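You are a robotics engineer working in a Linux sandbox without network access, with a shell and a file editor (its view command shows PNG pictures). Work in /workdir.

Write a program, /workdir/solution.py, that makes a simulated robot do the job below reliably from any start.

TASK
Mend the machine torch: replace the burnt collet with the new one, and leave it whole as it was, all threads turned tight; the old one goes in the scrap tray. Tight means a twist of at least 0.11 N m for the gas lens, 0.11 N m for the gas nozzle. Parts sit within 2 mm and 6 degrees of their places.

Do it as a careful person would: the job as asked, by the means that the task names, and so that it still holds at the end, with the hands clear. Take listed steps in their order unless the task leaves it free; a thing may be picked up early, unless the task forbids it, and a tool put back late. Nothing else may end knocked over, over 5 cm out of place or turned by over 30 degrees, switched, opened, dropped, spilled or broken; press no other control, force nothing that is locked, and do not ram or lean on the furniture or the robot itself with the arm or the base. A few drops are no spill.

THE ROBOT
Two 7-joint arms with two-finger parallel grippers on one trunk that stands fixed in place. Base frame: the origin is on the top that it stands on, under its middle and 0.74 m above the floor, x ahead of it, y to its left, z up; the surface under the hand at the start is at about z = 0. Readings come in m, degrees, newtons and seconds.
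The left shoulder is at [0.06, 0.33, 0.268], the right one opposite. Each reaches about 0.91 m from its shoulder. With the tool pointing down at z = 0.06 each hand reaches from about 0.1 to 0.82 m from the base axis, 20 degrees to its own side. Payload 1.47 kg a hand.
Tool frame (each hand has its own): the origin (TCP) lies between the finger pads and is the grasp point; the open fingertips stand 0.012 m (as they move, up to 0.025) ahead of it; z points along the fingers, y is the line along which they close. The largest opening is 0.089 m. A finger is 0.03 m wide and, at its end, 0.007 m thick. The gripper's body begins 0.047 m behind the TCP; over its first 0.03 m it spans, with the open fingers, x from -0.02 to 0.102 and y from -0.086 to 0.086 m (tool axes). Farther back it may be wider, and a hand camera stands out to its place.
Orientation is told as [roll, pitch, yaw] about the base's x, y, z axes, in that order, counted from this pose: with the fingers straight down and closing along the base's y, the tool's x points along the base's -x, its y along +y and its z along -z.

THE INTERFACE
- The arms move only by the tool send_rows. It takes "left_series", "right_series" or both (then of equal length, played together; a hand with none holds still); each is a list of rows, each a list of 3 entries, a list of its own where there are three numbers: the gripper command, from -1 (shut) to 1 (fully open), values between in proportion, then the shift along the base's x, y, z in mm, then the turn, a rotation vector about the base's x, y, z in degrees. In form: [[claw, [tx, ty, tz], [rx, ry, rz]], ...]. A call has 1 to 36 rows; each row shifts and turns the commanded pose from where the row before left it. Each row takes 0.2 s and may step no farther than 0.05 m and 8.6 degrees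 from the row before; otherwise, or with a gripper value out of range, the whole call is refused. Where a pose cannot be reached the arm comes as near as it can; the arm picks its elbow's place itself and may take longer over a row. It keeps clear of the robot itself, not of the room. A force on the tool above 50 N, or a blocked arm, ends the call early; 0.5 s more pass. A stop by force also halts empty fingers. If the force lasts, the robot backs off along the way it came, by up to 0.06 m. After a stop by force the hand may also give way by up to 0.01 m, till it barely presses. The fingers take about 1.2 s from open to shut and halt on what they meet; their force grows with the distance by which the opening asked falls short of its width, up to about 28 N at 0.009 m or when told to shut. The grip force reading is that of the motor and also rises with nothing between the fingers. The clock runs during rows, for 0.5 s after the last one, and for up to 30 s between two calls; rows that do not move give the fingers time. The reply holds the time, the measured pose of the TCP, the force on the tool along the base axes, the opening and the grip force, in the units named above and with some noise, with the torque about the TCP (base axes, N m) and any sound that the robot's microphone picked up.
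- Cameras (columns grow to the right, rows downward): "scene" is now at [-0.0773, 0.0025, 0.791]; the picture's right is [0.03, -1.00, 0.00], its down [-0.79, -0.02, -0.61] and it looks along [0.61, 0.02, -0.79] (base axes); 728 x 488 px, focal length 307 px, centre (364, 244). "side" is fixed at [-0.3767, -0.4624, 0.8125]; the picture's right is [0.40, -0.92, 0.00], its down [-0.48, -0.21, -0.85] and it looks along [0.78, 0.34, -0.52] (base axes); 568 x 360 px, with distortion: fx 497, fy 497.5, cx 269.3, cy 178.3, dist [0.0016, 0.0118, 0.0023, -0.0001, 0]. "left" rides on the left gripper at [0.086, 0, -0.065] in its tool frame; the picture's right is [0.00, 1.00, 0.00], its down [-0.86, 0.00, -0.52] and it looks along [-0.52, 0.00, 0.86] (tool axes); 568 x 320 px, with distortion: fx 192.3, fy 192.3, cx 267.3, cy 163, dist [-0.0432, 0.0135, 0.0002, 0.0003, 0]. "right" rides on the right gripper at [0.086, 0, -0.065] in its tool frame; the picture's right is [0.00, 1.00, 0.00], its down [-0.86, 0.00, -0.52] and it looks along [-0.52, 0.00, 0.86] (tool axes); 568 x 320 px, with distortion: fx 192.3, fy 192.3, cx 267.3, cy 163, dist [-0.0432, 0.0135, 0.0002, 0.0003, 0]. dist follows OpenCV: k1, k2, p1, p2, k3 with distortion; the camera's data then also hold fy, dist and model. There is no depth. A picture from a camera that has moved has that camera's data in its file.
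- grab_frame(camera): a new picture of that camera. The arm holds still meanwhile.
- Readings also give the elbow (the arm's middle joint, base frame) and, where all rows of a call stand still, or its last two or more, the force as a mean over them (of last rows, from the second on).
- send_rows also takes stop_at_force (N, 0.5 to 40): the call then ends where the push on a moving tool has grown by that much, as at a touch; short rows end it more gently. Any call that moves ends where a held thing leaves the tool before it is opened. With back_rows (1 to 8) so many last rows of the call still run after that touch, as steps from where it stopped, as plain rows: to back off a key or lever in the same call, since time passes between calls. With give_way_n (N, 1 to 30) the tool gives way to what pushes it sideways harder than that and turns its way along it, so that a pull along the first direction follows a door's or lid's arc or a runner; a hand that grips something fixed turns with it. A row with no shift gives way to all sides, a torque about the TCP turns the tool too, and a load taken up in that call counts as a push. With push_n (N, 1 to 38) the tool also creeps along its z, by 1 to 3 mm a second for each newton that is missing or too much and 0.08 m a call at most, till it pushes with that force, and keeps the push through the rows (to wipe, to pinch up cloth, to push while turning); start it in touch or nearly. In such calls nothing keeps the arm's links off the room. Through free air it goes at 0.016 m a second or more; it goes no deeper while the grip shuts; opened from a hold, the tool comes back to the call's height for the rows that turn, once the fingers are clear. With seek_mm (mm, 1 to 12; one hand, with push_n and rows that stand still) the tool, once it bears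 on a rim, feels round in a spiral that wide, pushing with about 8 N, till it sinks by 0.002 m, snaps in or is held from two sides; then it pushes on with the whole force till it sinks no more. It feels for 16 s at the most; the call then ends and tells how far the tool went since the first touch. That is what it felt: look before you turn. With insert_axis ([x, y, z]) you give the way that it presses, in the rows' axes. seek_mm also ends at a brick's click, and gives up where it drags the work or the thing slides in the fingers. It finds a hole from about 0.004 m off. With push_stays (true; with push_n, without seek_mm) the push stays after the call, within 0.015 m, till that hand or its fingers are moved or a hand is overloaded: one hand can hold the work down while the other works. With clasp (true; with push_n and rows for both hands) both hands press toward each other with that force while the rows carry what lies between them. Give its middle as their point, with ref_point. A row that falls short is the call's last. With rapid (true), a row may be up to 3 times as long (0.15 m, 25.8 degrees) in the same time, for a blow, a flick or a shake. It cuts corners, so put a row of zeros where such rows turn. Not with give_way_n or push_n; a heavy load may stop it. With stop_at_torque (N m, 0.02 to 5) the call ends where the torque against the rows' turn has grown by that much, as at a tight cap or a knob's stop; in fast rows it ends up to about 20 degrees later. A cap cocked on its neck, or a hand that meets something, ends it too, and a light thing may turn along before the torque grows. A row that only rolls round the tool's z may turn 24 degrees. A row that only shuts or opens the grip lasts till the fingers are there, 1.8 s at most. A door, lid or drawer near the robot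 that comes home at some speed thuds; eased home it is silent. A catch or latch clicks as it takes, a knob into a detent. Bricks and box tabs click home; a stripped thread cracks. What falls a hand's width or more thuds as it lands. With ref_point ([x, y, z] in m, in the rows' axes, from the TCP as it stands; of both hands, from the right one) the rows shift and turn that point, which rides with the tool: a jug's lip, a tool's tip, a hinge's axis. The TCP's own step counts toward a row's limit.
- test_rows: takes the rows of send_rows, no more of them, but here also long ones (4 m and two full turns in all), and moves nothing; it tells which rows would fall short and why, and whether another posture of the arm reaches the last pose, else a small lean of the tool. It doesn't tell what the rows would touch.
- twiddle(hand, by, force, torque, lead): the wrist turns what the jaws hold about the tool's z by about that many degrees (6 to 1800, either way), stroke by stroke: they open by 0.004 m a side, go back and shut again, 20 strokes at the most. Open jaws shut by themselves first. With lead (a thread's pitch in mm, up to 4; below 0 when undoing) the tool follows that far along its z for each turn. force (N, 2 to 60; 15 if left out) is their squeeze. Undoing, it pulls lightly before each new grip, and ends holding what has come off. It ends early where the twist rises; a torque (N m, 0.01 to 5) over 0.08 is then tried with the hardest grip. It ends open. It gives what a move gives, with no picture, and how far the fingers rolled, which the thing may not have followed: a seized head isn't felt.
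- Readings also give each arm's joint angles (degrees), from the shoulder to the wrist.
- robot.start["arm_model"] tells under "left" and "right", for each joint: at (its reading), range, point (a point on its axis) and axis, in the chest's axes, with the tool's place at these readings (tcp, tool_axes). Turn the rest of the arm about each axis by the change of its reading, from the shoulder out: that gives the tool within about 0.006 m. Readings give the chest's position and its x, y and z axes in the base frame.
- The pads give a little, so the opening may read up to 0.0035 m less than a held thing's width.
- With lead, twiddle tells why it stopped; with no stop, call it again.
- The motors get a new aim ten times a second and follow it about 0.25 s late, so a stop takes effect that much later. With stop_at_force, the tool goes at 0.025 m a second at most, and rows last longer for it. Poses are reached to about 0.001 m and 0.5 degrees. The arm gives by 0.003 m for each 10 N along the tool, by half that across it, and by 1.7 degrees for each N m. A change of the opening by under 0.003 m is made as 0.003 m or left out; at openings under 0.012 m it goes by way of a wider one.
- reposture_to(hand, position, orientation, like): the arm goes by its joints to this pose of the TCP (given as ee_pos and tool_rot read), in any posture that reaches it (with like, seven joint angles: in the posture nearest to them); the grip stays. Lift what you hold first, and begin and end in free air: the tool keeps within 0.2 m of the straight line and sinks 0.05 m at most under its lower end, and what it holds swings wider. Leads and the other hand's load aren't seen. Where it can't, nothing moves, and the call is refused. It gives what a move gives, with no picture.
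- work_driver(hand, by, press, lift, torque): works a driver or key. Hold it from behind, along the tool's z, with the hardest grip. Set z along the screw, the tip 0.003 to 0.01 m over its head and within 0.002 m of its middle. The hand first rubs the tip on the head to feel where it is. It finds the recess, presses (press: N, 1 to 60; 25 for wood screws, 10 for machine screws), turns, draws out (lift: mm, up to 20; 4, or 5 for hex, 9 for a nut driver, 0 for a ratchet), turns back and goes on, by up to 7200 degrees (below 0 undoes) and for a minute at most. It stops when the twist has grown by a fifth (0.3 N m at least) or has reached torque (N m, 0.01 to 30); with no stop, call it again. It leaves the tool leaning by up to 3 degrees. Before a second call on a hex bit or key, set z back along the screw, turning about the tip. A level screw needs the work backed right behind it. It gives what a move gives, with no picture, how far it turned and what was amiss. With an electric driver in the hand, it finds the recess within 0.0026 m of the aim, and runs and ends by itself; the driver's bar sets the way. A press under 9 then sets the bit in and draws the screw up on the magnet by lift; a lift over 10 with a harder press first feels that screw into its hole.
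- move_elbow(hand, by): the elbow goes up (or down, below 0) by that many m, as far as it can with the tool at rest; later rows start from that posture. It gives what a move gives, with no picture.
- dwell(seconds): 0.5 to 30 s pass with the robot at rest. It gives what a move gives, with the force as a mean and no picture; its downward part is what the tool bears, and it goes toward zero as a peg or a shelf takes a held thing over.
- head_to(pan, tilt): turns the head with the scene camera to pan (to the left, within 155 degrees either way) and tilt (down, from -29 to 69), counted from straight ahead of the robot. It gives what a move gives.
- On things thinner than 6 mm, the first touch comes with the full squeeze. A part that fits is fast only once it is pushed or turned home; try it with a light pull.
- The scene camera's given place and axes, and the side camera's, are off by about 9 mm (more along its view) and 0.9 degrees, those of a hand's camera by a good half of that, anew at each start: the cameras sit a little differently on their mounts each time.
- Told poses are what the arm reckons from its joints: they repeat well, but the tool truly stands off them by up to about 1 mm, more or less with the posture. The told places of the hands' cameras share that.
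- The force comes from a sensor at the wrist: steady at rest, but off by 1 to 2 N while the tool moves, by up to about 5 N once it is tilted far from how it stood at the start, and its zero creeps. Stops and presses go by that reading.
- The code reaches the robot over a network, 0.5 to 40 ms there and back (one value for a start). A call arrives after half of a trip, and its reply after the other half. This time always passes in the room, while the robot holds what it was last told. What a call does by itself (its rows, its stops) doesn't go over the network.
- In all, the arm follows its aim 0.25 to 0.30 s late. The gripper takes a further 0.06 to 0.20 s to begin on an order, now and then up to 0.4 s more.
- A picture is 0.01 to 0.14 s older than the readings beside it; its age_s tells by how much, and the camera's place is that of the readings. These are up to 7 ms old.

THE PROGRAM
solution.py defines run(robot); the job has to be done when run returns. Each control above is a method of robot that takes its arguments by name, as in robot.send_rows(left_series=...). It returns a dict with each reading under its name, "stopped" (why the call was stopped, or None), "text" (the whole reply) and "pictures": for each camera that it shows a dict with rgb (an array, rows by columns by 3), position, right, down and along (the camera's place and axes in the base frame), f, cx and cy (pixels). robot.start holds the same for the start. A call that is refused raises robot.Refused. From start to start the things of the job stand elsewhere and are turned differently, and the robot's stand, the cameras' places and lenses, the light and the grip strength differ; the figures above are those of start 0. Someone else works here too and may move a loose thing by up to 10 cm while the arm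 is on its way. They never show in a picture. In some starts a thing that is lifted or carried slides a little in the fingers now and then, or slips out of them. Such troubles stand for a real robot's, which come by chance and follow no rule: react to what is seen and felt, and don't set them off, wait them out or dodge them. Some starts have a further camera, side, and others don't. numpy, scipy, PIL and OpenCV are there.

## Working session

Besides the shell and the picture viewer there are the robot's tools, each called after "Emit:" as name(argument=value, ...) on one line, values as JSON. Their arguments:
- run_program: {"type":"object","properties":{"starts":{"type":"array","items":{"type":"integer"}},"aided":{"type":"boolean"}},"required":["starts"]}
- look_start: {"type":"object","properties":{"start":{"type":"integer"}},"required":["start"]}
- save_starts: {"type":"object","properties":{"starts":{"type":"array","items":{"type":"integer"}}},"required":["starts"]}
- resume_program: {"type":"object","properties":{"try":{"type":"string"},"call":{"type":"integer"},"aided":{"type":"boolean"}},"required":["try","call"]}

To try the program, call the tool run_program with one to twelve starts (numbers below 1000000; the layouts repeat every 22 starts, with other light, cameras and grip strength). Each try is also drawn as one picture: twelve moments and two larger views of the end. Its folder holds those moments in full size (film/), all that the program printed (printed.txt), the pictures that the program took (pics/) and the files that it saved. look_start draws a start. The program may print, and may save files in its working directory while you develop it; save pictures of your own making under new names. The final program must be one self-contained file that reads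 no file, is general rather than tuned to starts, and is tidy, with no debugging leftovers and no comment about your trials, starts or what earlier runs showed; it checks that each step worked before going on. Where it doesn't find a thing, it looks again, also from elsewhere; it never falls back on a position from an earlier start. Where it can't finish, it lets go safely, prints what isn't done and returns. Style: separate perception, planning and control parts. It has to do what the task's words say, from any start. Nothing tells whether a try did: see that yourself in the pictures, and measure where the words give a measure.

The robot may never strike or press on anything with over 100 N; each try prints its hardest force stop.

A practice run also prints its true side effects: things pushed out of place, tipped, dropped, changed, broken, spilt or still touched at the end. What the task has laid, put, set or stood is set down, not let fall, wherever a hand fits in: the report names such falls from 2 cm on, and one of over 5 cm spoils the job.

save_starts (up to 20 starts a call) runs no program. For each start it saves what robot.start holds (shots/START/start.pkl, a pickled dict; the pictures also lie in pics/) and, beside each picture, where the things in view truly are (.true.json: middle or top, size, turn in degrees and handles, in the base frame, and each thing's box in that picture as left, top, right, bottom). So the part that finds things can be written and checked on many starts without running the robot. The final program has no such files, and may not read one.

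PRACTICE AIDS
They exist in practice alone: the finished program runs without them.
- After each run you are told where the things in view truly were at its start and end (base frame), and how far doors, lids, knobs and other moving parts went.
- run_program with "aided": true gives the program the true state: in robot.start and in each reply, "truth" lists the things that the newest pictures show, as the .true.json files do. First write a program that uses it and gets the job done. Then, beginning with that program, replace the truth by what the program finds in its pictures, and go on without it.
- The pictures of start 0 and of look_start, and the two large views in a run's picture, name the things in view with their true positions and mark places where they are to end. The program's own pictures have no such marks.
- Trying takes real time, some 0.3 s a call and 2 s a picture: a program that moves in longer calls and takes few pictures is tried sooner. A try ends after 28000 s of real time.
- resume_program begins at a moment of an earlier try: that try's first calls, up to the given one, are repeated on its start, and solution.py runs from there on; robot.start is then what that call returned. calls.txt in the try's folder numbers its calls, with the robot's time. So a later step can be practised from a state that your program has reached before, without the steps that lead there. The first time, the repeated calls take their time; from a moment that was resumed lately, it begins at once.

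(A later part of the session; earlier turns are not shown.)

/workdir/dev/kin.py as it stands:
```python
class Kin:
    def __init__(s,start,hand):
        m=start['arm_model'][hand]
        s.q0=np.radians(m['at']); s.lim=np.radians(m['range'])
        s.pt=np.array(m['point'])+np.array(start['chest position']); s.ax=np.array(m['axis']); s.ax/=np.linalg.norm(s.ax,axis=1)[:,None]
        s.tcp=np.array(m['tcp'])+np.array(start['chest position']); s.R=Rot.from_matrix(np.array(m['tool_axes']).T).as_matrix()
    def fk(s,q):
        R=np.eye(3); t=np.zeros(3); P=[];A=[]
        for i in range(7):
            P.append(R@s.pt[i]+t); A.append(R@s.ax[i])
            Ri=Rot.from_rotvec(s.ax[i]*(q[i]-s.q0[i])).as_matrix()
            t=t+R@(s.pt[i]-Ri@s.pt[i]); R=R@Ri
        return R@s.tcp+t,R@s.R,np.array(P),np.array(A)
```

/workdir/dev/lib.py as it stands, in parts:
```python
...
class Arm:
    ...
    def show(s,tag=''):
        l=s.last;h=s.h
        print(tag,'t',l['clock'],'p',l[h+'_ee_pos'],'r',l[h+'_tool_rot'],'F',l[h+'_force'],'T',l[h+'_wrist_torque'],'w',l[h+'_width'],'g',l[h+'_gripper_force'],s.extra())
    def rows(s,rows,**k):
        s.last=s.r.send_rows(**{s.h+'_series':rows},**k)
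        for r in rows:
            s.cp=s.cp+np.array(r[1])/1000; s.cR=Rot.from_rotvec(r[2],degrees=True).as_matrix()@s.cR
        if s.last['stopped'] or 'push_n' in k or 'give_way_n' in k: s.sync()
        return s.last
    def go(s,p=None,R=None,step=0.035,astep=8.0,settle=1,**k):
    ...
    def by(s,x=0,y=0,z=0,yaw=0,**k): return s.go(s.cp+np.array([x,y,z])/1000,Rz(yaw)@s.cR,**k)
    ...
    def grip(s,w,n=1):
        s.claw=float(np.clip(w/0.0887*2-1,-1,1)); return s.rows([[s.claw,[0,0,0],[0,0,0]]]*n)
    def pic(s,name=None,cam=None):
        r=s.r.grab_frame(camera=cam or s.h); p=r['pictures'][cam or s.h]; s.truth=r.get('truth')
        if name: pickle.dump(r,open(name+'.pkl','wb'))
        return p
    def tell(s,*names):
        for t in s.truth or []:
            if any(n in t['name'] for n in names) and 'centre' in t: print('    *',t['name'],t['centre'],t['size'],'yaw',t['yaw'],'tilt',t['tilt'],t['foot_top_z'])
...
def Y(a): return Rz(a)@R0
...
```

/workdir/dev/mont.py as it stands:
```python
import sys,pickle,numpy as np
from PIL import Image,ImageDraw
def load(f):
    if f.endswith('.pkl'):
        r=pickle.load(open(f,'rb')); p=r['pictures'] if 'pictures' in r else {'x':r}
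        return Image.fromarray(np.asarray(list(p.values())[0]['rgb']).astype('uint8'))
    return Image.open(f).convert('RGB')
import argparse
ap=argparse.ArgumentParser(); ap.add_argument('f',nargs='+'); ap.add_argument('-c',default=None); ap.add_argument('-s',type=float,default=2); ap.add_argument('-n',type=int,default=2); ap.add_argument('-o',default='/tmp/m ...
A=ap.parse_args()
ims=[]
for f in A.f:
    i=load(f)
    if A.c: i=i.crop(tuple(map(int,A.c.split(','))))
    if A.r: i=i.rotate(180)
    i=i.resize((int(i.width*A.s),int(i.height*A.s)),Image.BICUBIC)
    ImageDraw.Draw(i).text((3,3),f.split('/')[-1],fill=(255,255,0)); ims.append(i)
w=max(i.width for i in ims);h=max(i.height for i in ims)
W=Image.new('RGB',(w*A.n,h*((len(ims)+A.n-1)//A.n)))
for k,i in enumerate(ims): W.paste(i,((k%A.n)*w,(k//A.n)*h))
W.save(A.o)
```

Emit:
resume_program(try="010_start0", call=146, aided=true)

```text
start 0: the program ran to its end; ended at 534 s after 53 calls; force stops 0; side effects: wj electrode is still touched; picture: runs/011_start0/film.png
truly, at the start (base frame, m): insulator ring middle [0.6, -0.075, 0.088], turned 0.0 degrees; new collet middle [0.429, -0.155, 0.016], turned -41.0 degrees; wire guide middle [0.634, -0.075, 0.12], turned 0.0 degrees; gas nozzle middle [0.6, -0.075, 0.118], turned 0.0 degrees; scrap top [0.39, 0.05, 0.004], turned 0.0 degrees; slotted block middle [0.4, -0.225, 0.014], turned 9.0 degrees; scrap tray middle [0.39, 0.05, 0.013], turned 0.0 degrees; leaflet middle [0.598, 0.224, 0.133], turned 1.0 degrees; spares holder middle [0.41, -0.07, 0.015], turned 0.0 degrees
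truly, at the end (base frame, m): insulator ring middle [0.6, -0.075, 0.088], turned 0.0 degrees; new collet middle [0.6, -0.075, 0.102], turned -41.0 degrees; pointed tungsten electrode middle [0.6, -0.075, 0.118], turned 0.0 degrees; wire guide middle [0.619, -0.221, 0.035], turned 0.0 degrees; gas lens middle [0.551, -0.279, 0.013], turned 108.0 degrees; gas nozzle middle [0.53, -0.2, 0.027], turned -90.0 degrees; burnt collet middle [0.391, 0.05, 0.02], turned 2.0 degrees; scrap top [0.391, 0.051, 0.004], turned 0.0 degrees; spares holder middle [0.41, -0.07, 0.015], turned 0.0 degrees; scrap tray middle [0.391, 0.051, 0.013], turned 0.0 degrees; slotted block middle [0.4, -0.225, 0.014], turned 9.0 degrees; leaflet middle [0.598, 0.224, 0.133], turned 1.0 degrees
.0752, 0.1723] r [0.0, 0.1, -179.9] F [0.6, 0.2, 0.0] T [-0.03, 0.1, -0.01] w 0.0127 g 28.3 
    * pointed tungsten electrode [0.46, -0.07, 0.04] [0.004, 0.004, 0.067] yaw 0.0 tilt 1 [0.006, 0.073]
    * burnt collet [0.601, -0.075, 0.14] [0.013, 0.013, 0.031] yaw 2.0 tilt 0 [0.124, 0.156]
    * burnt collet [0.39, 0.05, 0.026] [0.013, 0.013, 0.031] yaw 2.0 tilt 0 [0.01, 0.041]
down t 502.1 p [0.3898, 0.05, 0.0517] r [0.1, 0.2, -179.9] F [0.2, -0.1, 0.6] T [-0.01, 0.06, 0.0] w 0.0127 g 27.6 stopped in row 1 (right hand): the force on the tool changed by as much as was asked; the commanded pose now lies on the row's line, as far along as the tool got
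    * burnt collet [0.391, 0.05, 0.02] [0.013, 0.013, 0.031] yaw 2.0 tilt 0 [0.004, 0.035]
    * new collet [0.429, -0.155, 0.016] [0.013, 0.013, 0.031] yaw -41.0 tilt 0 [0.0, 0.031]
grip t 511.5 p [0.4292, -0.1554, 0.047] r [0.1, 0.1, -180.0] F [0.1, 0.3, 0.3] T [-0.06, 0.03, 0.0] w 0.0127 g 27.4 
    * new collet [0.429, -0.155, 0.016] [0.013, 0.013, 0.031] yaw -41.0 tilt 0 [0.0, 0.031]
    * new collet [0.6, -0.075, 0.147] [0.013, 0.013, 0.031] yaw -41.0 tilt 0 [0.132, 0.163]
    * new collet [0.6, -0.075, 0.128] [0.013, 0.013, 0.031] yaw -41.0 tilt 0 [0.113, 0.144]
down t 518.2 p [0.6004, -0.0748, 0.1328] r [0.1, 0.1, -179.9] F [-0.2, 0.0, 1.1] T [-0.02, 0.01, 0.0] w 0.0127 g 28.1 stopped in row 2 (right hand): the force on the tool changed by as much as was asked; the commanded pose now lies on the row's line, as far along as the tool got
    * new collet [0.6, -0.075, 0.102] [0.013, 0.013, 0.031] yaw -41.0 tilt 0 [0.086, 0.117]
    * new collet [0.6, -0.075, 0.102] [0.013, 0.013, 0.031] yaw -41.0 tilt 0 [0.086, 0.117]
grip t 527.0 p [0.46, -0.0695, 0.0764] r [0.1, 0.2, -180.0] F [0.3, 0.3, 0.5] T [-0.05, 0.05, 0.0] w 0.004 g 25.3 
    * pointed tungsten electrode [0.46, -0.07, 0.04] [0.004, 0.004, 0.067] yaw 0.0 tilt 1 [0.006, 0.073]
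    * pointed tungsten electrode [0.6, -0.075, 0.155] [0.004, 0.004, 0.067] yaw 0.0 tilt 0 [0.121, 0.188]
down t 534.4 p [0.6006, -0.0744, 0.1549] r [0.0, 0.2, -179.9] F [0.4, 0.3, 1.2] T [-0.02, 0.02, 0.0] w 0.004 g 25.2 stopped in row 2 (right hand): the force on the tool changed by as much as was asked; the commanded pose now lies on the row's line, as far along as the tool got
    * new collet [0.6, -0.075, 0.102] [0.013, 0.013, 0.031] yaw -41.0 tilt 0 [0.086, 0.117]
    * pointed tungsten electrode [0.6, -0.075, 0.118] [0.004, 0.004, 0.067] yaw 0.0 tilt 1 [0.085, 0.152]
```

```bash
cd /workdir/runs; python3 ../dev/mont.py 010_start0/g1.pkl 010_start0/g2.pkl 010_start0/g3.pkl 010_start0/g6.pkl 010_start0/g7.pkl 011_start0/h1.pkl 011_start0/h2.pkl 011_start0/h4.pkl 011_start0/h5.pkl 011_start0/h7.pkl 011_start0/i1.pkl 011_start0/i5.pkl -c 205,115,335,245 -s 3.6 -n 4 -r 0
```

```text
(no output)
```

View /tmp/m.png

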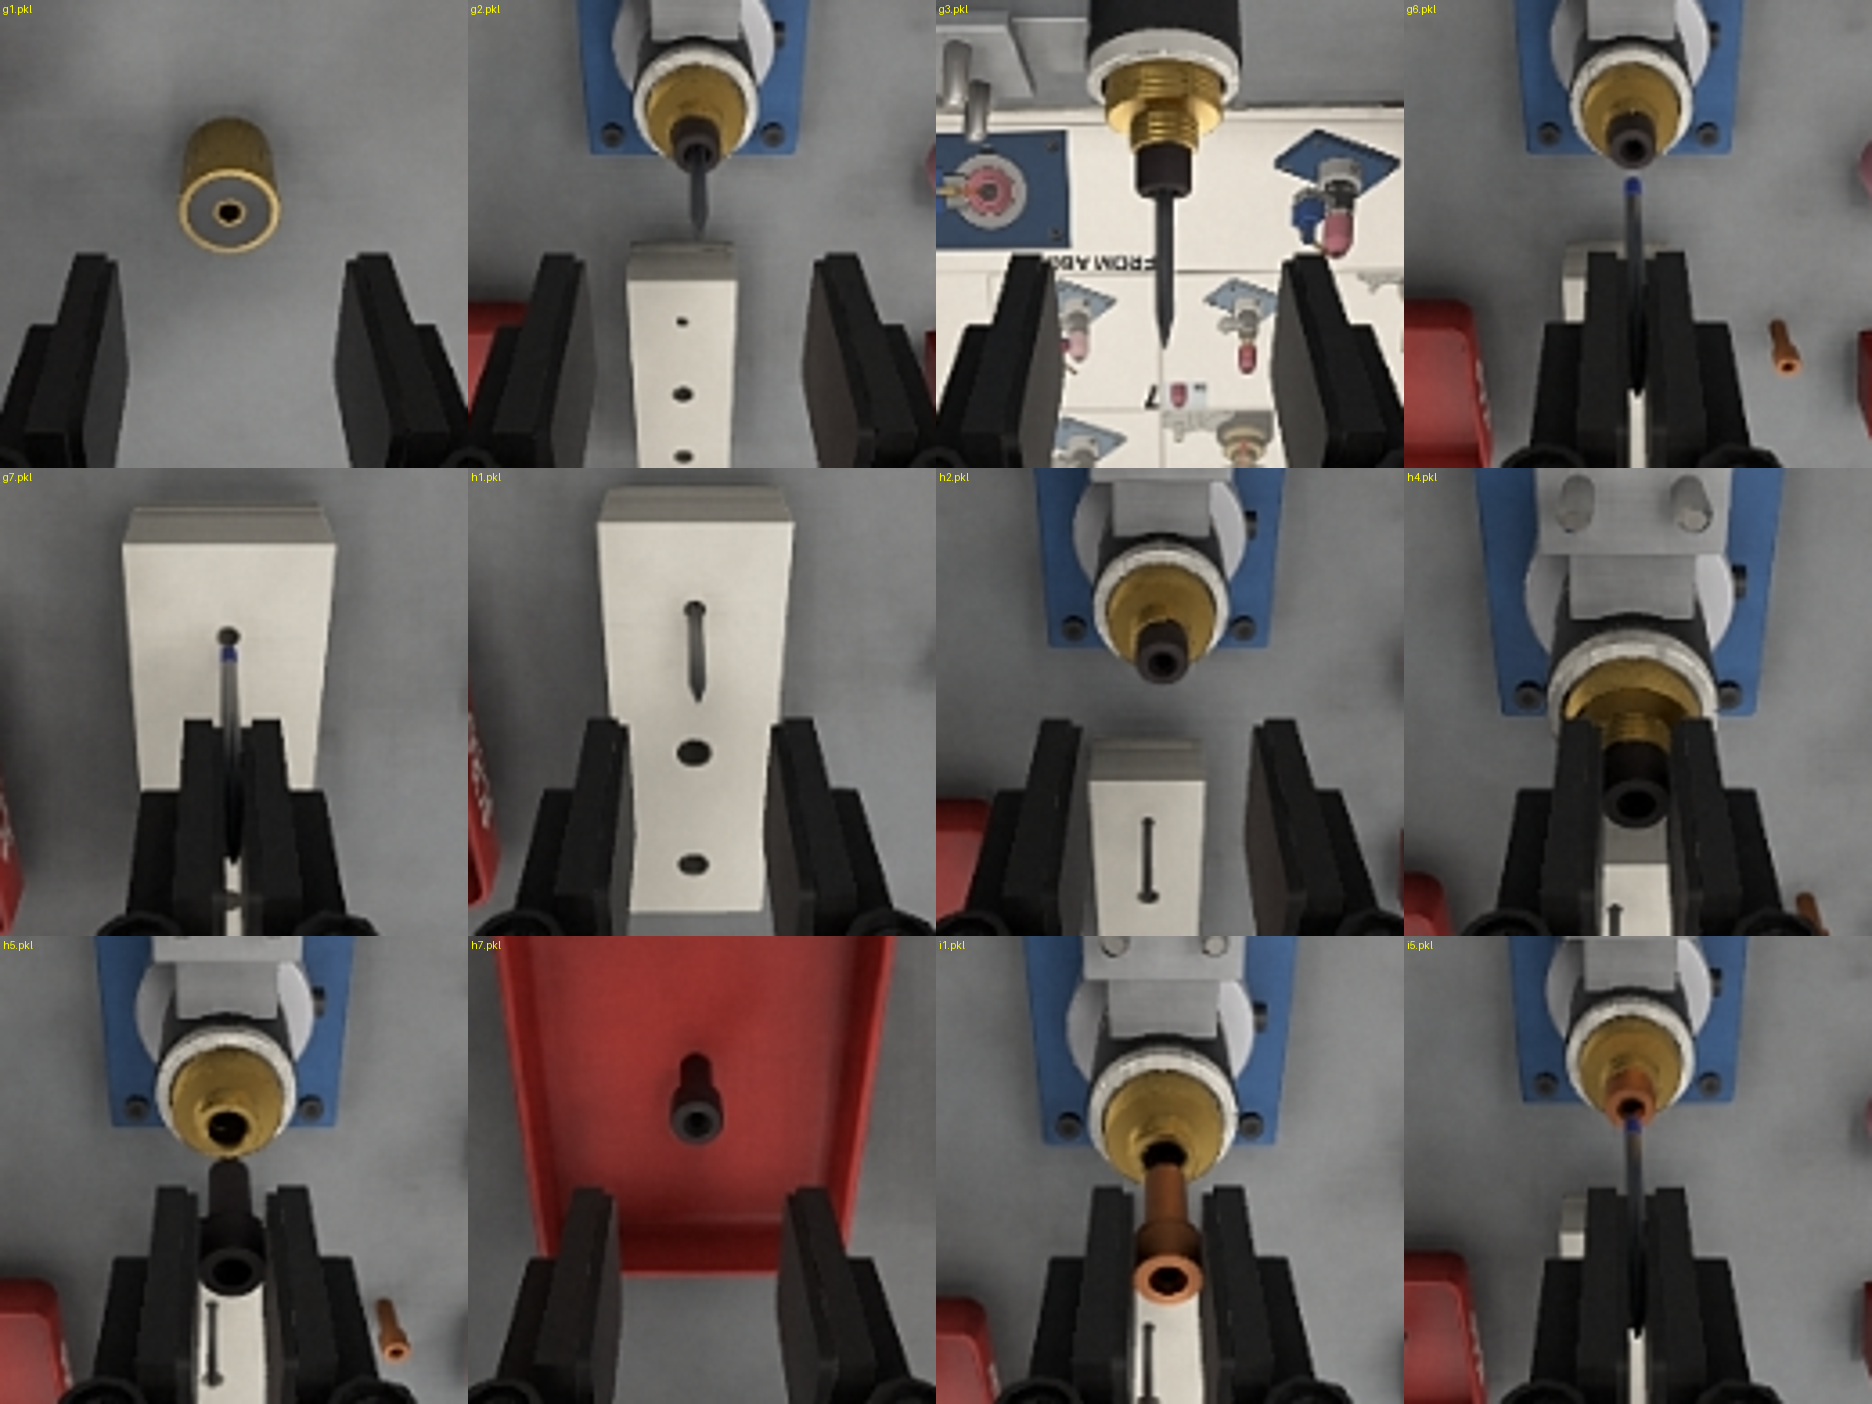

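```bash
cd /workdir; cat > dev/e10.py <<'E'
def run(robot):
    a=Arm(robot,'right',claw=-1)
    a.grip(0.04); a.by(z=45); a.go([0.5505,-0.2795,0.2],Y(-60)); a.go([0.5505,-0.2795,0.031],step=0.025); a.grip(0); a.show('grip')
    a.go([0.55,-0.28,0.2]); a.go([0.6,-0.075,0.2]); a.go([0.6,-0.075,0.19]); a.pic('j0'); a.tell('lens','elec')
    a.by(z=-65,stop_at_force=3); a.show('down'); a.pic('j1'); a.tell('lens','elec')
    for k in range(4):
        a.rows([[-1,[0,0,-0.05],[0,0,-12]]]*5+[[-1,[0,0,0],[0,0,0]]]*2); a.show('turn'); a.pic(); a.tell('lens')
    a.by(z=1.5,settle=3); a.show('pull'); a.by(z=-1.5,settle=3); a.show()
    for k in range(4):
        a.grip(0.036); a.rows([[a.claw,[0,0,0],[0,0,24]]]*10); a.grip(0); a.show('regrip')
        a.rows([[-1,[0,0,-0.05],[0,0,-12]]]*20+[[-1,[0,0,0],[0,0,0]]]*2,stop_at_torque=0.08); a.show('turn'); a.pic(); a.tell('lens')
        if a.last['stopped']: break
E
cat dev/lib.py dev/kin.py dev/e10.py > solution.py; tail -1 runs/011_start0/calls.txt
```

```text
199 534.4 s grab_frame
```

Emit:
resume_program(try="011_start0", call=199, aided=true)

```text
start 0: the program ran to its end; ended at 601 s after 41 calls; force stops 0; side effects: wj lens is still touched; picture: runs/012_start0/film.png
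truly, at the start (base frame, m): insulator ring middle [0.6, -0.075, 0.088], turned 0.0 degrees; new collet middle [0.429, -0.155, 0.016], turned -41.0 degrees; wire guide middle [0.634, -0.075, 0.12], turned 0.0 degrees; gas nozzle middle [0.6, -0.075, 0.118], turned 0.0 degrees; scrap top [0.39, 0.05, 0.004], turned 0.0 degrees; slotted block middle [0.4, -0.225, 0.014], turned 9.0 degrees; scrap tray middle [0.39, 0.05, 0.013], turned 0.0 degrees; leaflet middle [0.598, 0.224, 0.133], turned 1.0 degrees; spares holder middle [0.41, -0.07, 0.015], turned 0.0 degrees
truly, at the end (base frame, m): insulator ring middle [0.6, -0.075, 0.088], turned 0.0 degrees; new collet middle [0.6, -0.075, 0.102], turned -41.0 degrees; pointed tungsten electrode middle [0.6, -0.075, 0.118], turned 0.0 degrees; wire guide middle [0.619, -0.221, 0.035], turned 0.0 degrees; gas lens middle [0.6, -0.075, 0.112], turned 119.0 degrees; gas nozzle middle [0.53, -0.2, 0.027], turned -90.0 degrees; burnt collet middle [0.391, 0.05, 0.02], turned 2.0 degrees; scrap top [0.391, 0.051, 0.004], turned 0.0 degrees; spares holder middle [0.41, -0.07, 0.015], turned 0.0 degrees; scrap tray middle [0.391, 0.051, 0.013], turned 0.0 degrees; slotted block middle [0.4, -0.225, 0.014], turned 9.0 degrees; leaflet middle [0.598, 0.224, 0.133], turned 1.0 degrees
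urn t 554.3 p [0.5995, -0.0758, 0.1339] r [-0.1, 0.0, -120.1] F [-2.9, -0.3, 1.4] T [-0.03, 0.04, 0.02] w 0.022 g 27.4 
    * gas lens [0.6, -0.075, 0.116] [0.022, 0.022, 0.026] yaw 47.0 tilt 0 [0.103, 0.13]
turn t 556.3 p [0.5991, -0.0749, 0.1335] r [0.0, 0.0, 179.9] F [-2.4, 1.5, 0.9] T [-0.07, 0.06, 0.02] w 0.022 g 27.7 
    * gas lens [0.6, -0.075, 0.116] [0.022, 0.022, 0.026] yaw -13.0 tilt 0 [0.103, 0.129]
turn t 558.4 p [0.5995, -0.0742, 0.1335] r [0.0, -0.1, 119.8] F [0.7, 3.6, -0.6] T [-0.09, 0.07, 0.02] w 0.022 g 28.0 
    * gas lens [0.6, -0.075, 0.116] [0.022, 0.022, 0.026] yaw -73.0 tilt 0 [0.103, 0.129]
turn t 560.4 p [0.6002, -0.0743, 0.1332] r [-0.1, -0.2, 59.8] F [-0.4, 3.4, 1.3] T [-0.09, 0.13, 0.02] w 0.0217 g 28.0 
    * gas lens [0.6, -0.075, 0.116] [0.022, 0.022, 0.026] yaw -133.0 tilt 0 [0.103, 0.129]
pull t 561.8 p [0.6002, -0.0743, 0.1332] r [-0.1, -0.2, 59.8] F [1.3, 4.2, -2.2] T [-0.03, -0.01, 0.02] w 0.0217 g 27.9 
 t 563.1 p [0.6002, -0.0744, 0.1332] r [-0.2, -0.3, 59.8] F [-0.8, 3.0, 1.2] T [-0.01, 0.03, 0.01] w 0.0217 g 27.8 
regrip t 568.0 p [0.6002, -0.0755, 0.1323] r [-0.2, 0.0, -59.8] F [0.3, 0.3, 0.6] T [-0.05, 0.08, 0.01] w 0.0217 g 27.7 
turn t 573.0 p [0.6001, -0.0745, 0.1312] r [0.0, -0.1, 59.7] F [-0.1, 3.3, 1.7] T [-0.03, 0.04, -0.02] w 0.0217 g 27.9 
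    * gas lens [0.6, -0.075, 0.115] [0.022, 0.022, 0.026] yaw -13.0 tilt 0 [0.102, 0.128]
regrip t 578.1 p [0.6004, -0.0756, 0.1302] r [0.0, 0.1, -59.9] F [0.4, 0.1, 0.8] T [0.0, 0.09, 0.01] w 0.0217 g 28.2 
turn t 583.1 p [0.6002, -0.0747, 0.1292] r [0.2, 0.0, 59.4] F [-0.2, 3.1, 1.5] T [-0.03, 0.12, 0.01] w 0.0217 g 28.4 
    * gas lens [0.6, -0.075, 0.114] [0.022, 0.022, 0.026] yaw 106.0 tilt 0 [0.101, 0.127]
regrip t 588.3 p [0.6003, -0.0757, 0.1285] r [-0.2, 0.1, -60.0] F [0.5, 0.2, 1.0] T [-0.05, 0.09, 0.01] w 0.0217 g 28.2 
turn t 593.3 p [0.6001, -0.0745, 0.1275] r [-0.2, -0.1, 59.7] F [0.5, 3.9, 1.9] T [-0.05, 0.11, 0.0] w 0.0217 g 27.2 
    * gas lens [0.6, -0.075, 0.113] [0.022, 0.022, 0.026] yaw -135.0 tilt 0 [0.1, 0.126]
regrip t 598.8 p [0.6003, -0.0756, 0.1262] r [0.0, 0.0, -60.1] F [2.9, 1.2, 0.6] T [0.03, 0.12, 0.01] w 0.0217 g 28.2 
turn t 601.4 p [0.5993, -0.0751, 0.1257] r [0.0, -0.1, -166.2] F [-0.6, 1.2, 0.4] T [-0.03, 0.09, -0.13] w 0.0217 g 27.6 stopped in row 11 (right hand): the torque grew by the amount asked; the commanded pose is now the measured one
    * gas lens [0.6, -0.075, 0.112] [0.022, 0.022, 0.026] yaw 119.0 tilt 0 [0.099, 0.125]
```

```bash
cd /workdir; head -5 runs/012_start0/printed.txt | cut -c1-200; cat > dev/e11.py <<'E'
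def run(robot):
    a=Arm(robot,'right',claw=-1)
    a.last=robot.dwell(seconds=1); a.show('dwell')
    for k in range(14):
        a.by(yaw=-(1.5 if k<10 else 5),settle=4); a.show('turn'); 
        if k%2: a.pic(); a.tell('lens')
E
cat dev/lib.py dev/kin.py dev/e11.py > solution.py; tail -1 runs/012_start0/calls.txt
```

```text
grip t 544.2 p [0.5507, -0.2805, 0.0309] r [0.0, 0.1, -60.0] F [0.2, 0.2, 0.3] T [-0.02, 0.04, 0.0] w 0.022 g 27.8 
    * pointed tungsten electrode [0.6, -0.075, 0.118] [0.004, 0.004, 0.067] yaw 0.0 tilt 0 [0.085, 0.152]
    * gas lens [0.6, -0.075, 0.172] [0.022, 0.022, 0.026] yaw 107.0 tilt 0 [0.159, 0.186]
down t 552.3 p [0.6003, -0.0756, 0.1341] r [0.0, 0.1, -60.0] F [0.5, 0.3, 0.8] T [-0.02, 0.07, 0.0] w 0.022 g 27.9 stopped in row 2 (right hand): the force on the tool changed by as much as was asked;
    * pointed tungsten electrode [0.6, -0.075, 0.118] [0.004, 0.004, 0.067] yaw 0.0 tilt 0 [0.085, 0.152]
240 601.4 s grab_frame
```

Emit:
resume_program(try="012_start0", call=240, aided=true)

```text
start 0: the program ran to its end; ended at 625 s after 22 calls; force stops 0; side effects: wj lens is still touched; picture: runs/013_start0/film.png
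truly, at the start (base frame, m): insulator ring middle [0.6, -0.075, 0.088], turned 0.0 degrees; new collet middle [0.429, -0.155, 0.016], turned -41.0 degrees; wire guide middle [0.634, -0.075, 0.12], turned 0.0 degrees; gas nozzle middle [0.6, -0.075, 0.118], turned 0.0 degrees; scrap top [0.39, 0.05, 0.004], turned 0.0 degrees; slotted block middle [0.4, -0.225, 0.014], turned 9.0 degrees; scrap tray middle [0.39, 0.05, 0.013], turned 0.0 degrees; leaflet middle [0.598, 0.224, 0.133], turned 1.0 degrees; spares holder middle [0.41, -0.07, 0.015], turned 0.0 degrees
truly, at the end (base frame, m): insulator ring middle [0.6, -0.075, 0.088], turned 0.0 degrees; pointed tungsten electrode middle [0.6, -0.075, 0.118], turned 0.0 degrees; wire guide middle [0.619, -0.221, 0.035], turned 0.0 degrees; gas lens middle [0.6, -0.075, 0.112], turned 105.0 degrees; gas nozzle middle [0.53, -0.2, 0.027], turned -90.0 degrees; burnt collet middle [0.391, 0.05, 0.02], turned 2.0 degrees; scrap top [0.391, 0.051, 0.004], turned 0.0 degrees; spares holder middle [0.41, -0.07, 0.015], turned 0.0 degrees; scrap tray middle [0.391, 0.051, 0.013], turned 0.0 degrees; slotted block middle [0.4, -0.225, 0.014], turned 9.0 degrees; leaflet middle [0.598, 0.224, 0.133], turned 1.0 degrees
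dwell t 602.9 p [0.5993, -0.0752, 0.1256] r [0.0, -0.1, -166.0] F [0.2, 0.5, 0.6] T [-0.02, 0.07, -0.11] w 0.0217 g 27.6 
turn t 604.5 p [0.5993, -0.0752, 0.1256] r [0.0, 0.0, -167.0] F [0.4, 0.1, 0.3] T [-0.01, 0.08, 0.09] w 0.0217 g 27.8 
turn t 606.0 p [0.5993, -0.0752, 0.1256] r [0.1, 0.0, -168.6] F [0.5, 0.1, 0.2] T [0.0, 0.06, 0.11] w 0.0217 g 27.4 
    * gas lens [0.6, -0.075, 0.112] [0.022, 0.022, 0.026] yaw 117.0 tilt 0 [0.099, 0.125]
turn t 607.6 p [0.5993, -0.0752, 0.1256] r [0.1, 0.0, -170.0] F [0.6, 0.0, 0.5] T [0.01, 0.11, 0.11] w 0.0217 g 27.8 
turn t 609.2 p [0.5993, -0.0752, 0.1256] r [0.1, 0.0, -171.6] F [0.6, 0.1, 0.6] T [-0.01, 0.1, 0.13] w 0.0217 g 28.4 
    * gas lens [0.6, -0.075, 0.112] [0.022, 0.022, 0.026] yaw 114.0 tilt 0 [0.099, 0.125]
turn t 610.8 p [0.5993, -0.0751, 0.1256] r [0.1, 0.0, -172.9] F [0.8, 0.6, 0.5] T [-0.12, 0.1, 0.15] w 0.0217 g 27.5 
turn t 612.4 p [0.5993, -0.0751, 0.1255] r [0.2, 0.0, -174.6] F [0.8, 0.3, 0.4] T [-0.07, 0.09, 0.15] w 0.0217 g 28.2 
    * gas lens [0.6, -0.075, 0.112] [0.022, 0.022, 0.026] yaw 111.0 tilt 0 [0.099, 0.125]
turn t 614.0 p [0.5993, -0.0751, 0.1255] r [0.2, 0.0, -175.9] F [0.9, 0.1, 1.0] T [-0.03, 0.13, 0.18] w 0.0217 g 27.7 
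turn t 615.5 p [0.5993, -0.0751, 0.1255] r [0.1, -0.1, -177.5] F [1.0, 0.4, 0.6] T [-0.05, 0.14, 0.15] w 0.0217 g 27.4 
    * gas lens [0.6, -0.075, 0.112] [0.022, 0.022, 0.026] yaw 108.0 tilt 0 [0.099, 0.125]
turn t 617.1 p [0.5993, -0.075, 0.1255] r [0.2, -0.1, -178.8] F [0.6, 0.0, 0.6] T [0.0, 0.1, 0.15] w 0.0217 g 28.6 
turn t 618.7 p [0.5993, -0.075, 0.1255] r [0.2, -0.1, 179.5] F [0.3, 0.3, 0.4] T [-0.02, 0.07, 0.15] w 0.0217 g 28.4 
    * gas lens [0.6, -0.075, 0.112] [0.022, 0.022, 0.026] yaw 106.0 tilt 0 [0.099, 0.125]
turn t 620.3 p [0.5998, -0.0751, 0.1256] r [0.0, 0.0, 174.6] F [2.7, 0.0, 0.6] T [0.04, 0.06, 0.29] w 0.022 g 27.8 
turn t 621.9 p [0.5993, -0.075, 0.1256] r [0.1, -0.1, 169.5] F [-0.3, 0.0, 0.5] T [-0.01, 0.13, 0.19] w 0.0223 g 27.9 
    * gas lens [0.6, -0.075, 0.112] [0.022, 0.022, 0.026] yaw 105.0 tilt 0 [0.099, 0.125]
turn t 623.5 p [0.5996, -0.075, 0.1256] r [0.0, -0.1, 164.5] F [1.0, 0.4, 0.0] T [-0.07, 0.06, 0.17] w 0.0223 g 27.8 
turn t 625.1 p [0.5994, -0.0749, 0.1256] r [0.1, -0.1, 159.2] F [0.4, 0.3, 0.7] T [-0.05, 0.09, 0.11] w 0.0223 g 27.8 
    * gas lens [0.6, -0.075, 0.112] [0.022, 0.022, 0.026] yaw 105.0 tilt 0 [0.099, 0.125]
```

```bash
cd /workdir; cat > dev/e12.py <<'E'
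def run(robot):
    a=Arm(robot,'right',claw=-1)
    a.grip(0.055); a.by(z=75); a.go([0.53,-0.2,0.2],Y(-60)); a.go([0.53,-0.2,0.037],step=0.025); a.grip(0); a.show('grip')
    a.go([0.53,-0.2,0.21]); a.go([0.6,-0.075,0.21]); a.go([0.6,-0.075,0.195]); a.pic('k0'); a.tell('nozz')
    a.by(z=-75,stop_at_force=3); a.show('down'); a.pic('k1'); a.tell('nozz')
    for k in range(7):
        a.rows([[-1,[0,0,-0.05],[0,0,-12]]]*20+[[-1,[0,0,0],[0,0,0]]]*2,stop_at_torque=0.06); a.show('turn'); a.pic(); a.tell('nozz')
        if a.last['stopped']: break
        back=a.cp.copy()
        a.grip(0.05); a.rows([[a.claw,[0,0,0],[0,0,24]]]*10); a.grip(0); a.show('regrip')
    for k in range(16):
        a.by(yaw=-2.5,settle=4); a.show('turn'); 
        if k%2: a.pic(); a.tell('nozz')
E
cat dev/lib.py dev/kin.py dev/e12.py > solution.py; tail -1 runs/013_start0/calls.txt
```

```text
262 625.1 s grab_frame
```

Emit:
resume_program(try="013_start0", call=262, aided=true)

```text
start 0: the program ran to its end; ended at 716 s after 57 calls; force stops 0; side effects: wj nozzle is still touched; picture: runs/014_start0/film.png
truly, at the start (base frame, m): insulator ring middle [0.6, -0.075, 0.088], turned 0.0 degrees; new collet middle [0.429, -0.155, 0.016], turned -41.0 degrees; wire guide middle [0.634, -0.075, 0.12], turned 0.0 degrees; gas nozzle middle [0.6, -0.075, 0.118], turned 0.0 degrees; scrap top [0.39, 0.05, 0.004], turned 0.0 degrees; slotted block middle [0.4, -0.225, 0.014], turned 9.0 degrees; scrap tray middle [0.39, 0.05, 0.013], turned 0.0 degrees; leaflet middle [0.598, 0.224, 0.133], turned 1.0 degrees; spares holder middle [0.41, -0.07, 0.015], turned 0.0 degrees
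truly, at the end (base frame, m): insulator ring middle [0.6, -0.075, 0.088], turned 0.0 degrees; pointed tungsten electrode middle [0.6, -0.075, 0.118], turned 0.0 degrees; wire guide middle [0.619, -0.221, 0.035], turned 0.0 degrees; gas nozzle middle [0.6, -0.075, 0.118], turned -107.0 degrees; burnt collet middle [0.391, 0.05, 0.02], turned 2.0 degrees; scrap top [0.391, 0.051, 0.004], turned 0.0 degrees; spares holder middle [0.41, -0.07, 0.015], turned 0.0 degrees; scrap tray middle [0.391, 0.051, 0.013], turned 0.0 degrees; slotted block middle [0.4, -0.225, 0.014], turned 9.0 degrees; leaflet middle [0.598, 0.224, 0.133], turned 1.0 degrees
5993, -0.0749, 0.1245] r [0.1, 0.1, 175.4] F [1.4, 0.4, 0.5] T [0.21, -0.07, 0.12] w 0.036 g 28.0 
    * gas nozzle [0.6, -0.075, 0.118] [0.036, 0.036, 0.054] yaw -96.0 tilt 0 [0.091, 0.145]
turn t 695.0 p [0.5993, -0.0749, 0.1245] r [0.0, 0.2, 173.0] F [0.9, 0.9, 1.3] T [-0.29, 0.32, 0.22] w 0.036 g 27.8 
turn t 696.5 p [0.5993, -0.0749, 0.1245] r [0.0, 0.2, 170.5] F [-0.7, 0.0, 1.2] T [-0.13, 0.0, -0.02] w 0.036 g 27.9 
    * gas nozzle [0.6, -0.075, 0.118] [0.036, 0.036, 0.054] yaw -100.0 tilt 0 [0.091, 0.145]
turn t 698.1 p [0.5993, -0.0749, 0.1245] r [0.0, 0.2, 168.4] F [-0.1, -0.1, 1.2] T [-0.15, 0.13, 0.23] w 0.036 g 27.8 
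turn t 699.7 p [0.5989, -0.0747, 0.1245] r [0.0, 0.2, 165.7] F [-0.8, 0.1, 1.3] T [-0.21, 0.24, 0.38] w 0.036 g 28.0 
    * gas nozzle [0.6, -0.075, 0.118] [0.036, 0.036, 0.054] yaw -103.0 tilt 0 [0.091, 0.145]
turn t 701.3 p [0.5994, -0.0749, 0.1246] r [-0.1, 0.3, 163.2] F [1.2, -0.3, 0.5] T [0.27, 0.04, 0.33] w 0.036 g 27.8 
turn t 702.9 p [0.5988, -0.0746, 0.1246] r [0.0, 0.3, 160.4] F [-0.8, 0.7, 0.4] T [0.18, 0.11, 0.35] w 0.0357 g 27.9 
    * gas nozzle [0.6, -0.075, 0.118] [0.036, 0.036, 0.054] yaw -103.0 tilt 0 [0.091, 0.145]
turn t 704.5 p [0.5994, -0.0748, 0.1247] r [-0.1, 0.3, 158.2] F [0.9, -0.2, 0.5] T [0.05, 0.08, 0.32] w 0.0357 g 28.0 
turn t 706.0 p [0.5988, -0.0745, 0.1247] r [0.0, 0.3, 155.3] F [0.3, 0.2, 0.7] T [-0.02, 0.1, 0.26] w 0.0353 g 27.9 
    * gas nozzle [0.6, -0.075, 0.118] [0.036, 0.036, 0.054] yaw -103.0 tilt 0 [0.091, 0.145]
turn t 707.6 p [0.5993, -0.0747, 0.1248] r [0.0, 0.3, 152.8] F [-0.7, -0.3, 2.6] T [-0.33, 0.24, -0.09] w 0.0347 g 28.2 
turn t 709.2 p [0.599, -0.0744, 0.1245] r [0.0, 0.2, 150.6] F [-1.7, -0.6, 0.7] T [0.45, -0.24, 0.2] w 0.0347 g 28.2 
    * gas nozzle [0.6, -0.075, 0.118] [0.036, 0.036, 0.054] yaw -104.0 tilt 0 [0.091, 0.145]
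turn t 710.8 p [0.599, -0.0744, 0.1245] r [-0.1, 0.2, 148.5] F [2.7, 4.3, 1.1] T [-0.16, 0.31, 0.45] w 0.0347 g 27.8 
turn t 712.4 p [0.5988, -0.0743, 0.1244] r [-0.1, 0.2, 146.2] F [2.6, 4.9, 0.5] T [-0.22, 0.22, 0.58] w 0.0353 g 28.1 
    * gas nozzle [0.6, -0.075, 0.118] [0.036, 0.036, 0.054] yaw -107.0 tilt 0 [0.091, 0.145]
turn t 714.0 p [0.5993, -0.0746, 0.1244] r [-0.2, 0.1, 143.2] F [3.1, 3.6, 0.5] T [0.05, -0.02, 0.49] w 0.0353 g 28.1 
turn t 715.5 p [0.5989, -0.0741, 0.1243] r [0.0, 0.0, 140.7] F [-2.2, 1.1, 1.2] T [0.26, -0.24, 0.28] w 0.0357 g 27.5 
    * gas nozzle [0.6, -0.075, 0.118] [0.036, 0.036, 0.054] yaw -107.0 tilt 0 [0.091, 0.145]
```

```bash
cd /workdir; head -22 runs/014_start0/printed.txt | cut -c1-170
```

```text
grip t 635.7 p [0.5291, -0.2011, 0.0377] r [0.0, 0.1, -60.2] F [0.2, 0.1, 0.8] T [0.0, 0.04, 0.0] w 0.036 g 27.8 
    * gas nozzle [0.599, -0.076, 0.185] [0.036, 0.036, 0.054] yaw -90.0 tilt 0 [0.158, 0.212]
down t 643.9 p [0.5998, -0.0749, 0.1329] r [0.1, 0.1, -60.2] F [0.3, -0.1, 1.0] T [0.05, 0.0, 0.01] w 0.036 g 27.9 stopped in row 3 (right hand): the force on the tool ch
    * gas nozzle [0.6, -0.075, 0.122] [0.036, 0.036, 0.054] yaw -90.0 tilt 0 [0.095, 0.149]
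turn t 648.9 p [0.5999, -0.0749, 0.132] r [-0.1, 0.0, 60.0] F [3.5, 2.2, 1.0] T [-0.02, 0.21, 0.01] w 0.036 g 27.4 
    * gas nozzle [0.6, -0.075, 0.121] [0.036, 0.036, 0.054] yaw 30.0 tilt 0 [0.094, 0.149]
regrip t 654.0 p [0.6003, -0.0755, 0.131] r [-0.2, 0.0, -60.0] F [4.4, 2.3, 0.5] T [0.01, 0.14, -0.02] w 0.036 g 28.0 
turn t 659.4 p [0.5999, -0.0747, 0.1301] r [-0.2, -0.3, 59.7] F [4.4, 4.5, 0.6] T [0.02, 0.17, 0.01] w 0.036 g 28.0 
    * gas nozzle [0.6, -0.075, 0.12] [0.036, 0.036, 0.054] yaw 150.0 tilt 0 [0.093, 0.148]
regrip t 664.7 p [0.5999, -0.0754, 0.1295] r [0.1, -0.2, -59.9] F [4.3, 2.5, 0.0] T [-0.02, 0.1, -0.01] w 0.036 g 27.6 
turn t 670.1 p [0.6002, -0.0746, 0.1284] r [-0.1, -0.4, 59.8] F [4.0, 4.8, 0.4] T [0.25, -0.02, 0.0] w 0.036 g 27.5 
    * gas nozzle [0.6, -0.075, 0.119] [0.036, 0.036, 0.054] yaw -91.0 tilt 0 [0.092, 0.146]
regrip t 676.0 p [0.5999, -0.0754, 0.1274] r [0.1, -0.1, -60.1] F [3.7, 1.6, 0.3] T [0.0, 0.06, -0.03] w 0.036 g 28.1 
turn t 681.0 p [0.6001, -0.0747, 0.1264] r [-0.1, -0.3, 59.6] F [2.9, 3.4, 2.1] T [0.13, 0.3, 0.01] w 0.036 g 27.8 
    * gas nozzle [0.6, -0.075, 0.118] [0.036, 0.036, 0.054] yaw 29.0 tilt 0 [0.091, 0.145]
regrip t 686.6 p [0.6001, -0.0753, 0.125] r [0.1, -0.1, -59.9] F [3.2, 2.5, 0.6] T [-0.07, -0.15, -0.01] w 0.036 g 27.3 
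turn t 690.2 p [0.5993, -0.075, 0.1245] r [0.1, 0.1, 179.7] F [1.0, 1.9, 0.3] T [0.11, -0.1, -0.12] w 0.036 g 28.6 stopped in row 12 (right hand): the torque grew by the 
    * gas nozzle [0.6, -0.075, 0.118] [0.036, 0.036, 0.054] yaw -92.0 tilt 0 [0.091, 0.145]
turn t 691.8 p [0.5993, -0.0749, 0.1245] r [0.1, 0.1, 177.8] F [-0.3, 0.0, 0.9] T [0.24, -0.07, -0.05] w 0.036 g 27.9 
turn t 693.4 p [0.5993, -0.0749, 0.1245] r [0.1, 0.1, 175.4] F [1.4, 0.4, 0.5] T [0.21, -0.07, 0.12] w 0.036 g 28.0 
    * gas nozzle [0.6, -0.075, 0.118] [0.036, 0.036, 0.054] yaw -96.0 tilt 0 [0.091, 0.145]
turn t 695.0 p [0.5993, -0.0749, 0.1245] r [0.0, 0.2, 173.0] F [0.9, 0.9, 1.3] T [-0.29, 0.32, 0.22] w 0.036 g 27.8 
```

```bash
mkdir -p /workdir/src; cd /workdir
cat > src/a_head.py <<'E'
"""Replace the burnt collet of a machine torch.

The torch is taken apart from the top (wire guide, gas nozzle, gas lens, electrode,
collet) and built up again in the order of its leaflet. The file has five parts:
the shapes of things, perception, planning, control, and the job itself.
Lengths are in metres and angles in degrees.
"""
from dataclasses import dataclass

import cv2
import numpy as np
from scipy.optimize import least_squares
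from scipy.spatial.transform import Rotation


class Trouble(Exception):
    """A step has failed, and trying it again has not helped."""


E
cat > src/b_shapes.py <<'E'
# ----------------------------------------------------------------------------
# Shapes
# ----------------------------------------------------------------------------

UP = np.array([0.0, 0.0, 1.0])


def turn(axis, degrees):
    """The rotation matrix of a turn about the x, y or z axis."""
    c, s = np.cos(np.radians(degrees)), np.sin(np.radians(degrees))
    i, j = {"x": (1, 2), "y": (2, 0), "z": (0, 1)}[axis]
    matrix = np.eye(3)
    matrix[i, i], matrix[i, j], matrix[j, i], matrix[j, j] = c, -s, s, c
    return matrix


def wrap(degrees):
    return (degrees + 180.0) % 360.0 - 180.0


def heading(vector):
    return float(np.degrees(np.arctan2(vector[1], vector[0])))


def apart(a, b):
    """The level distance between two points."""
    return float(np.hypot(a[0] - b[0], a[1] - b[1]))


class Pose:
    """A place and three axes. Calling it carries points out of its frame."""

    def __init__(self, place=(0.0, 0.0, 0.0), axes=None):
        self.place = np.array(place, float)
        self.axes = np.eye(3) if axes is None else np.array(axes, float)

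    @classmethod
    def level(cls, x, y, z=0.0, yaw=0.0):
        return cls((x, y, z), turn("z", yaw))

    def __call__(self, points):
        return np.asarray(points, float) @ self.axes.T + self.place

    def __mul__(self, other):
        return Pose(self(other.place), self.axes @ other.axes)

    def inverse(self):
        return Pose(-self.place @ self.axes, self.axes.T)

    def shifted(self, shift):
        return Pose(self.place + shift, self.axes)

    def raised(self, height):
        return self.shifted(height * UP)

    @property
    def yaw(self):
        return heading(self.axes[:, 0])


def block(xs, ys, zs):
    """The corners of a box. Every shape is a list of such convex pieces."""
    return np.array([(x, y, z) for x in xs for y in ys for z in zs], float)


def lathed(*profile, sides=32):
    """A convex piece of revolution about z, from its (radius, height) pairs."""
    angles = np.arange(sides) * 2 * np.pi / sides
    ring = np.column_stack([np.cos(angles), np.sin(angles)])
    return np.vstack([np.column_stack([r * ring, np.full(sides, z)]) for r, z in profile])


def rod(start, end, radius):
    """A round bar between two points of the x-z plane."""
    (x0, z0), (x1, z1) = start, end
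    length = np.hypot(x1 - x0, z1 - z0)
    lean = np.degrees(np.arctan2(x1 - x0, z1 - z0))
    return Pose((x0, 0, z0), turn("y", lean))(lathed((radius, 0), (radius, length), sides=12))


def placed(shape, pose):
    return [pose(piece) for piece in shape]


E
cat > src/d_view.py <<'E'
# ----------------------------------------------------------------------------
# Perception
# ----------------------------------------------------------------------------

# For each colour: its hue, the tolerance of the hue and the least saturation.
HUES = {"pink": (340, 14, 0.17), "red": (2, 11, 0.4), "copper": (23, 11, 0.3),
        "brass": (42, 11, 0.3), "blue": (216, 22, 0.3)}


def balanced(rgb):
    """The picture scaled so that the grey bench, which fills most of it, is (1, 1, 1)."""
    image = np.asarray(rgb, np.float32)
    pixels = image[::3, ::3].reshape(-1, 3) + 1.0
    pixels = pixels[pixels.mean(1) > 0.5 * np.median(pixels.mean(1))]
    tint = pixels / pixels.mean(1, keepdims=True)
    grey = pixels[np.abs(tint - 1).max(1) < 0.2]
    return image / np.median(grey if len(grey) > 100 else pixels, axis=0)


class View:
    """A picture with its camera. `mount` is the camera's shift and turn from where it is told."""

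    def __init__(self, picture, mount=None, own=()):
        self.image = balanced(picture["rgb"])
        axes = np.column_stack([picture["right"], picture["down"], picture["along"]])
        self.told = Pose(picture["position"], Rotation.from_matrix(axes).as_matrix())
        self.focal = np.array([picture["f"], picture.get("fy", picture["f"])])
        self.centre = np.array([picture["cx"], picture["cy"]])
        self.distortion = np.array(picture.get("dist", np.zeros(5)), float)
        self.own = list(own)
        self.masks = {}
        self.remount(np.zeros(6) if mount is None else mount)

    def remount(self, mount):
        self.camera = self.told * Pose(mount[:3], Rotation.from_rotvec(mount[3:]).as_matrix())

    def depth(self, points):
        return (np.asarray(points) - self.camera.place) @ self.camera.axes[:, 2]

    def project(self, points):
        local = (np.atleast_2d(points) - self.camera.place) @ self.camera.axes
        flat = np.clip(local[:, :2] / np.maximum(local[:, 2:], 1e-3), -3, 3)
        x, y = flat.T
        k1, k2, p1, p2, k3 = self.distortion
        r2 = x * x + y * y
        swell = 1 + r2 * (k1 + r2 * (k2 + r2 * k3))
        bent = np.column_stack([x * swell + 2 * p1 * x * y + p2 * (r2 + 2 * x * x),
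                                y * swell + 2 * p2 * x * y + p1 * (r2 + 2 * y * y)])
        return bent * self.focal + self.centre

    def lift(self, pixels, height):
        """Where the rays of these pixels meet the level plane at this height."""
        bent = (np.reshape(pixels, (-1, 1, 2)) - self.centre) / self.focal
        flat = cv2.undistortPoints(bent, np.eye(3), self.distortion).reshape(-1, 2)
        rays = np.column_stack([flat, np.ones(len(flat))]) @ self.camera.axes.T
        reach = (height - self.camera.place[2]) / np.minimum(rays[:, 2:], -1e-3)
        return self.camera.place + rays * reach

    def covers(self, pixels, margin=0):
        rows, columns = self.image.shape[:2]
        return np.all((pixels >= margin) & (pixels <= np.array([columns, rows]) - 1 - margin), axis=-1)

    def mask(self, colour):
        """How much each pixel, from 0 to 1, is of this colour."""
        if colour not in self.masks:
            smooth = cv2.GaussianBlur(self.image, (0, 0), 0.6)
            hue, saturation, value = cv2.split(cv2.cvtColor(smooth, cv2.COLOR_RGB2HSV))
            if colour == "white":
                score = np.minimum((smooth.min(2) - 1.25) / 0.15, (0.25 - saturation) / 0.1)
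            elif colour == "dark":
                score = np.minimum((0.62 - value) / 0.2, (0.14 - saturation * value) / 0.06)
            else:
                middle, tolerance, least = HUES[colour]
                score = np.minimum.reduce([(tolerance - np.abs(wrap(hue - middle))) / 5,
                                           (saturation - least) / 0.15,
                                           (saturation * value - 0.09) / 0.06])
            self.masks[colour] = np.clip(score + 0.5, 0, 1).astype(np.float32)
        return self.masks[colour]

    def stencil(self, pieces, window=None):
        """The part of each pixel that these pieces cover, within (left, top, right, bottom)."""
        left, top, right, bottom = window or (0, 0, self.image.shape[1], self.image.shape[0])
        fine = 3 if (right - left) * (bottom - top) < 10000 else 1
        sheet = np.zeros(((bottom - top) * fine, (right - left) * fine), np.uint8)
        for piece in pieces:
            piece = piece[self.depth(piece) > 0.01]
            if len(piece) > 2:
                pixels = (self.project(piece) - (left, top) + 0.5) * fine - 0.5
                corners = np.round(np.clip(pixels, -2e4, 2e4) * 16).astype(np.int32)
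                cv2.fillConvexPoly(sheet, cv2.convexHull(corners), 255, shift=4)
        return cv2.resize(sheet, (right - left, bottom - top), interpolation=cv2.INTER_AREA) / np.float32(255)

    def window(self, pieces, margin):
        """The picture's rectangle round these pieces, or None if they are out of it."""
        points = np.vstack(pieces)
        if self.depth(points).min() < 0.02:
            return None
        pixels = self.project(points)
        low = np.maximum(np.floor(pixels.min(0) - margin), 0).astype(int)
        high = np.minimum(np.ceil(pixels.max(0) + margin), self.image.shape[1::-1]).astype(int)
        return (*low, *high) if np.all(high - low > 2) else None


def sample(image, pixels):
    """The image's values at a two-dimensional array of pixel positions."""
    pixels = pixels.astype(np.float32)
    return cv2.remap(image, pixels[..., 0], pixels[..., 1], cv2.INTER_CUBIC, borderMode=cv2.BORDER_REPLICATE)


def crop(image, window):
    left, top, right, bottom = window
    return image[top:bottom, left:right]


E
cat > /tmp/t.py <<'E'
import pickle
exec(open('src/a_head.py').read()+open('src/b_shapes.py').read()+open('src/d_view.py').read())
from PIL import Image,ImageDraw
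cal=np.load('/tmp/cal0.npy')
def V(f): return View(list(pickle.load(open(f,'rb'))['pictures'].values())[0],cal)
def xz(v,x0,x1,z0,z1,y=-0.075,res=0.0001):
    X,Z=np.meshgrid(np.arange(x0,x1,res),np.arange(z1,z0,-res))
    uv=v.project(np.c_[X.ravel()+0.6,np.full(X.size,y),Z.ravel()]).reshape(*X.shape,2)
    im=Image.fromarray(np.clip(sample(v.image,uv)*140,0,255).astype('uint8')); d=ImageDraw.Draw(im)
    for x in np.arange(np.ceil(x0*100)/100,x1,0.01):
        for z in np.arange(np.ceil(z0*100)/100,z1,0.01):
            u,w=(x-x0)/res,(z1-z)/res; d.line([u-4,w,u+4,w],fill=(0,255,0)); d.line([u,w-4,u,w+4],fill=(0,255,0))
        d.text(((x-x0)/res,0),'%d'%round(x*1000),fill=(255,255,0))
    for z in np.arange(np.ceil(z0*100)/100,z1,0.01): d.text((0,(z1-z)/res),'%d'%round(z*1000),fill=(255,255,0))
    return np.array(im)
a=xz(V('runs/005_start0/b8.pkl'),-0.025,0.07,0.07,0.16)
b=xz(V('runs/010_start0/g3.pkl'),-0.025,0.065,0.07,0.16)
Image.fromarray(np.hstack([a,b[:a.shape[0]]])).save('/tmp/m.png')
E
python3 /tmp/t.py
```

```text
(no output)
```

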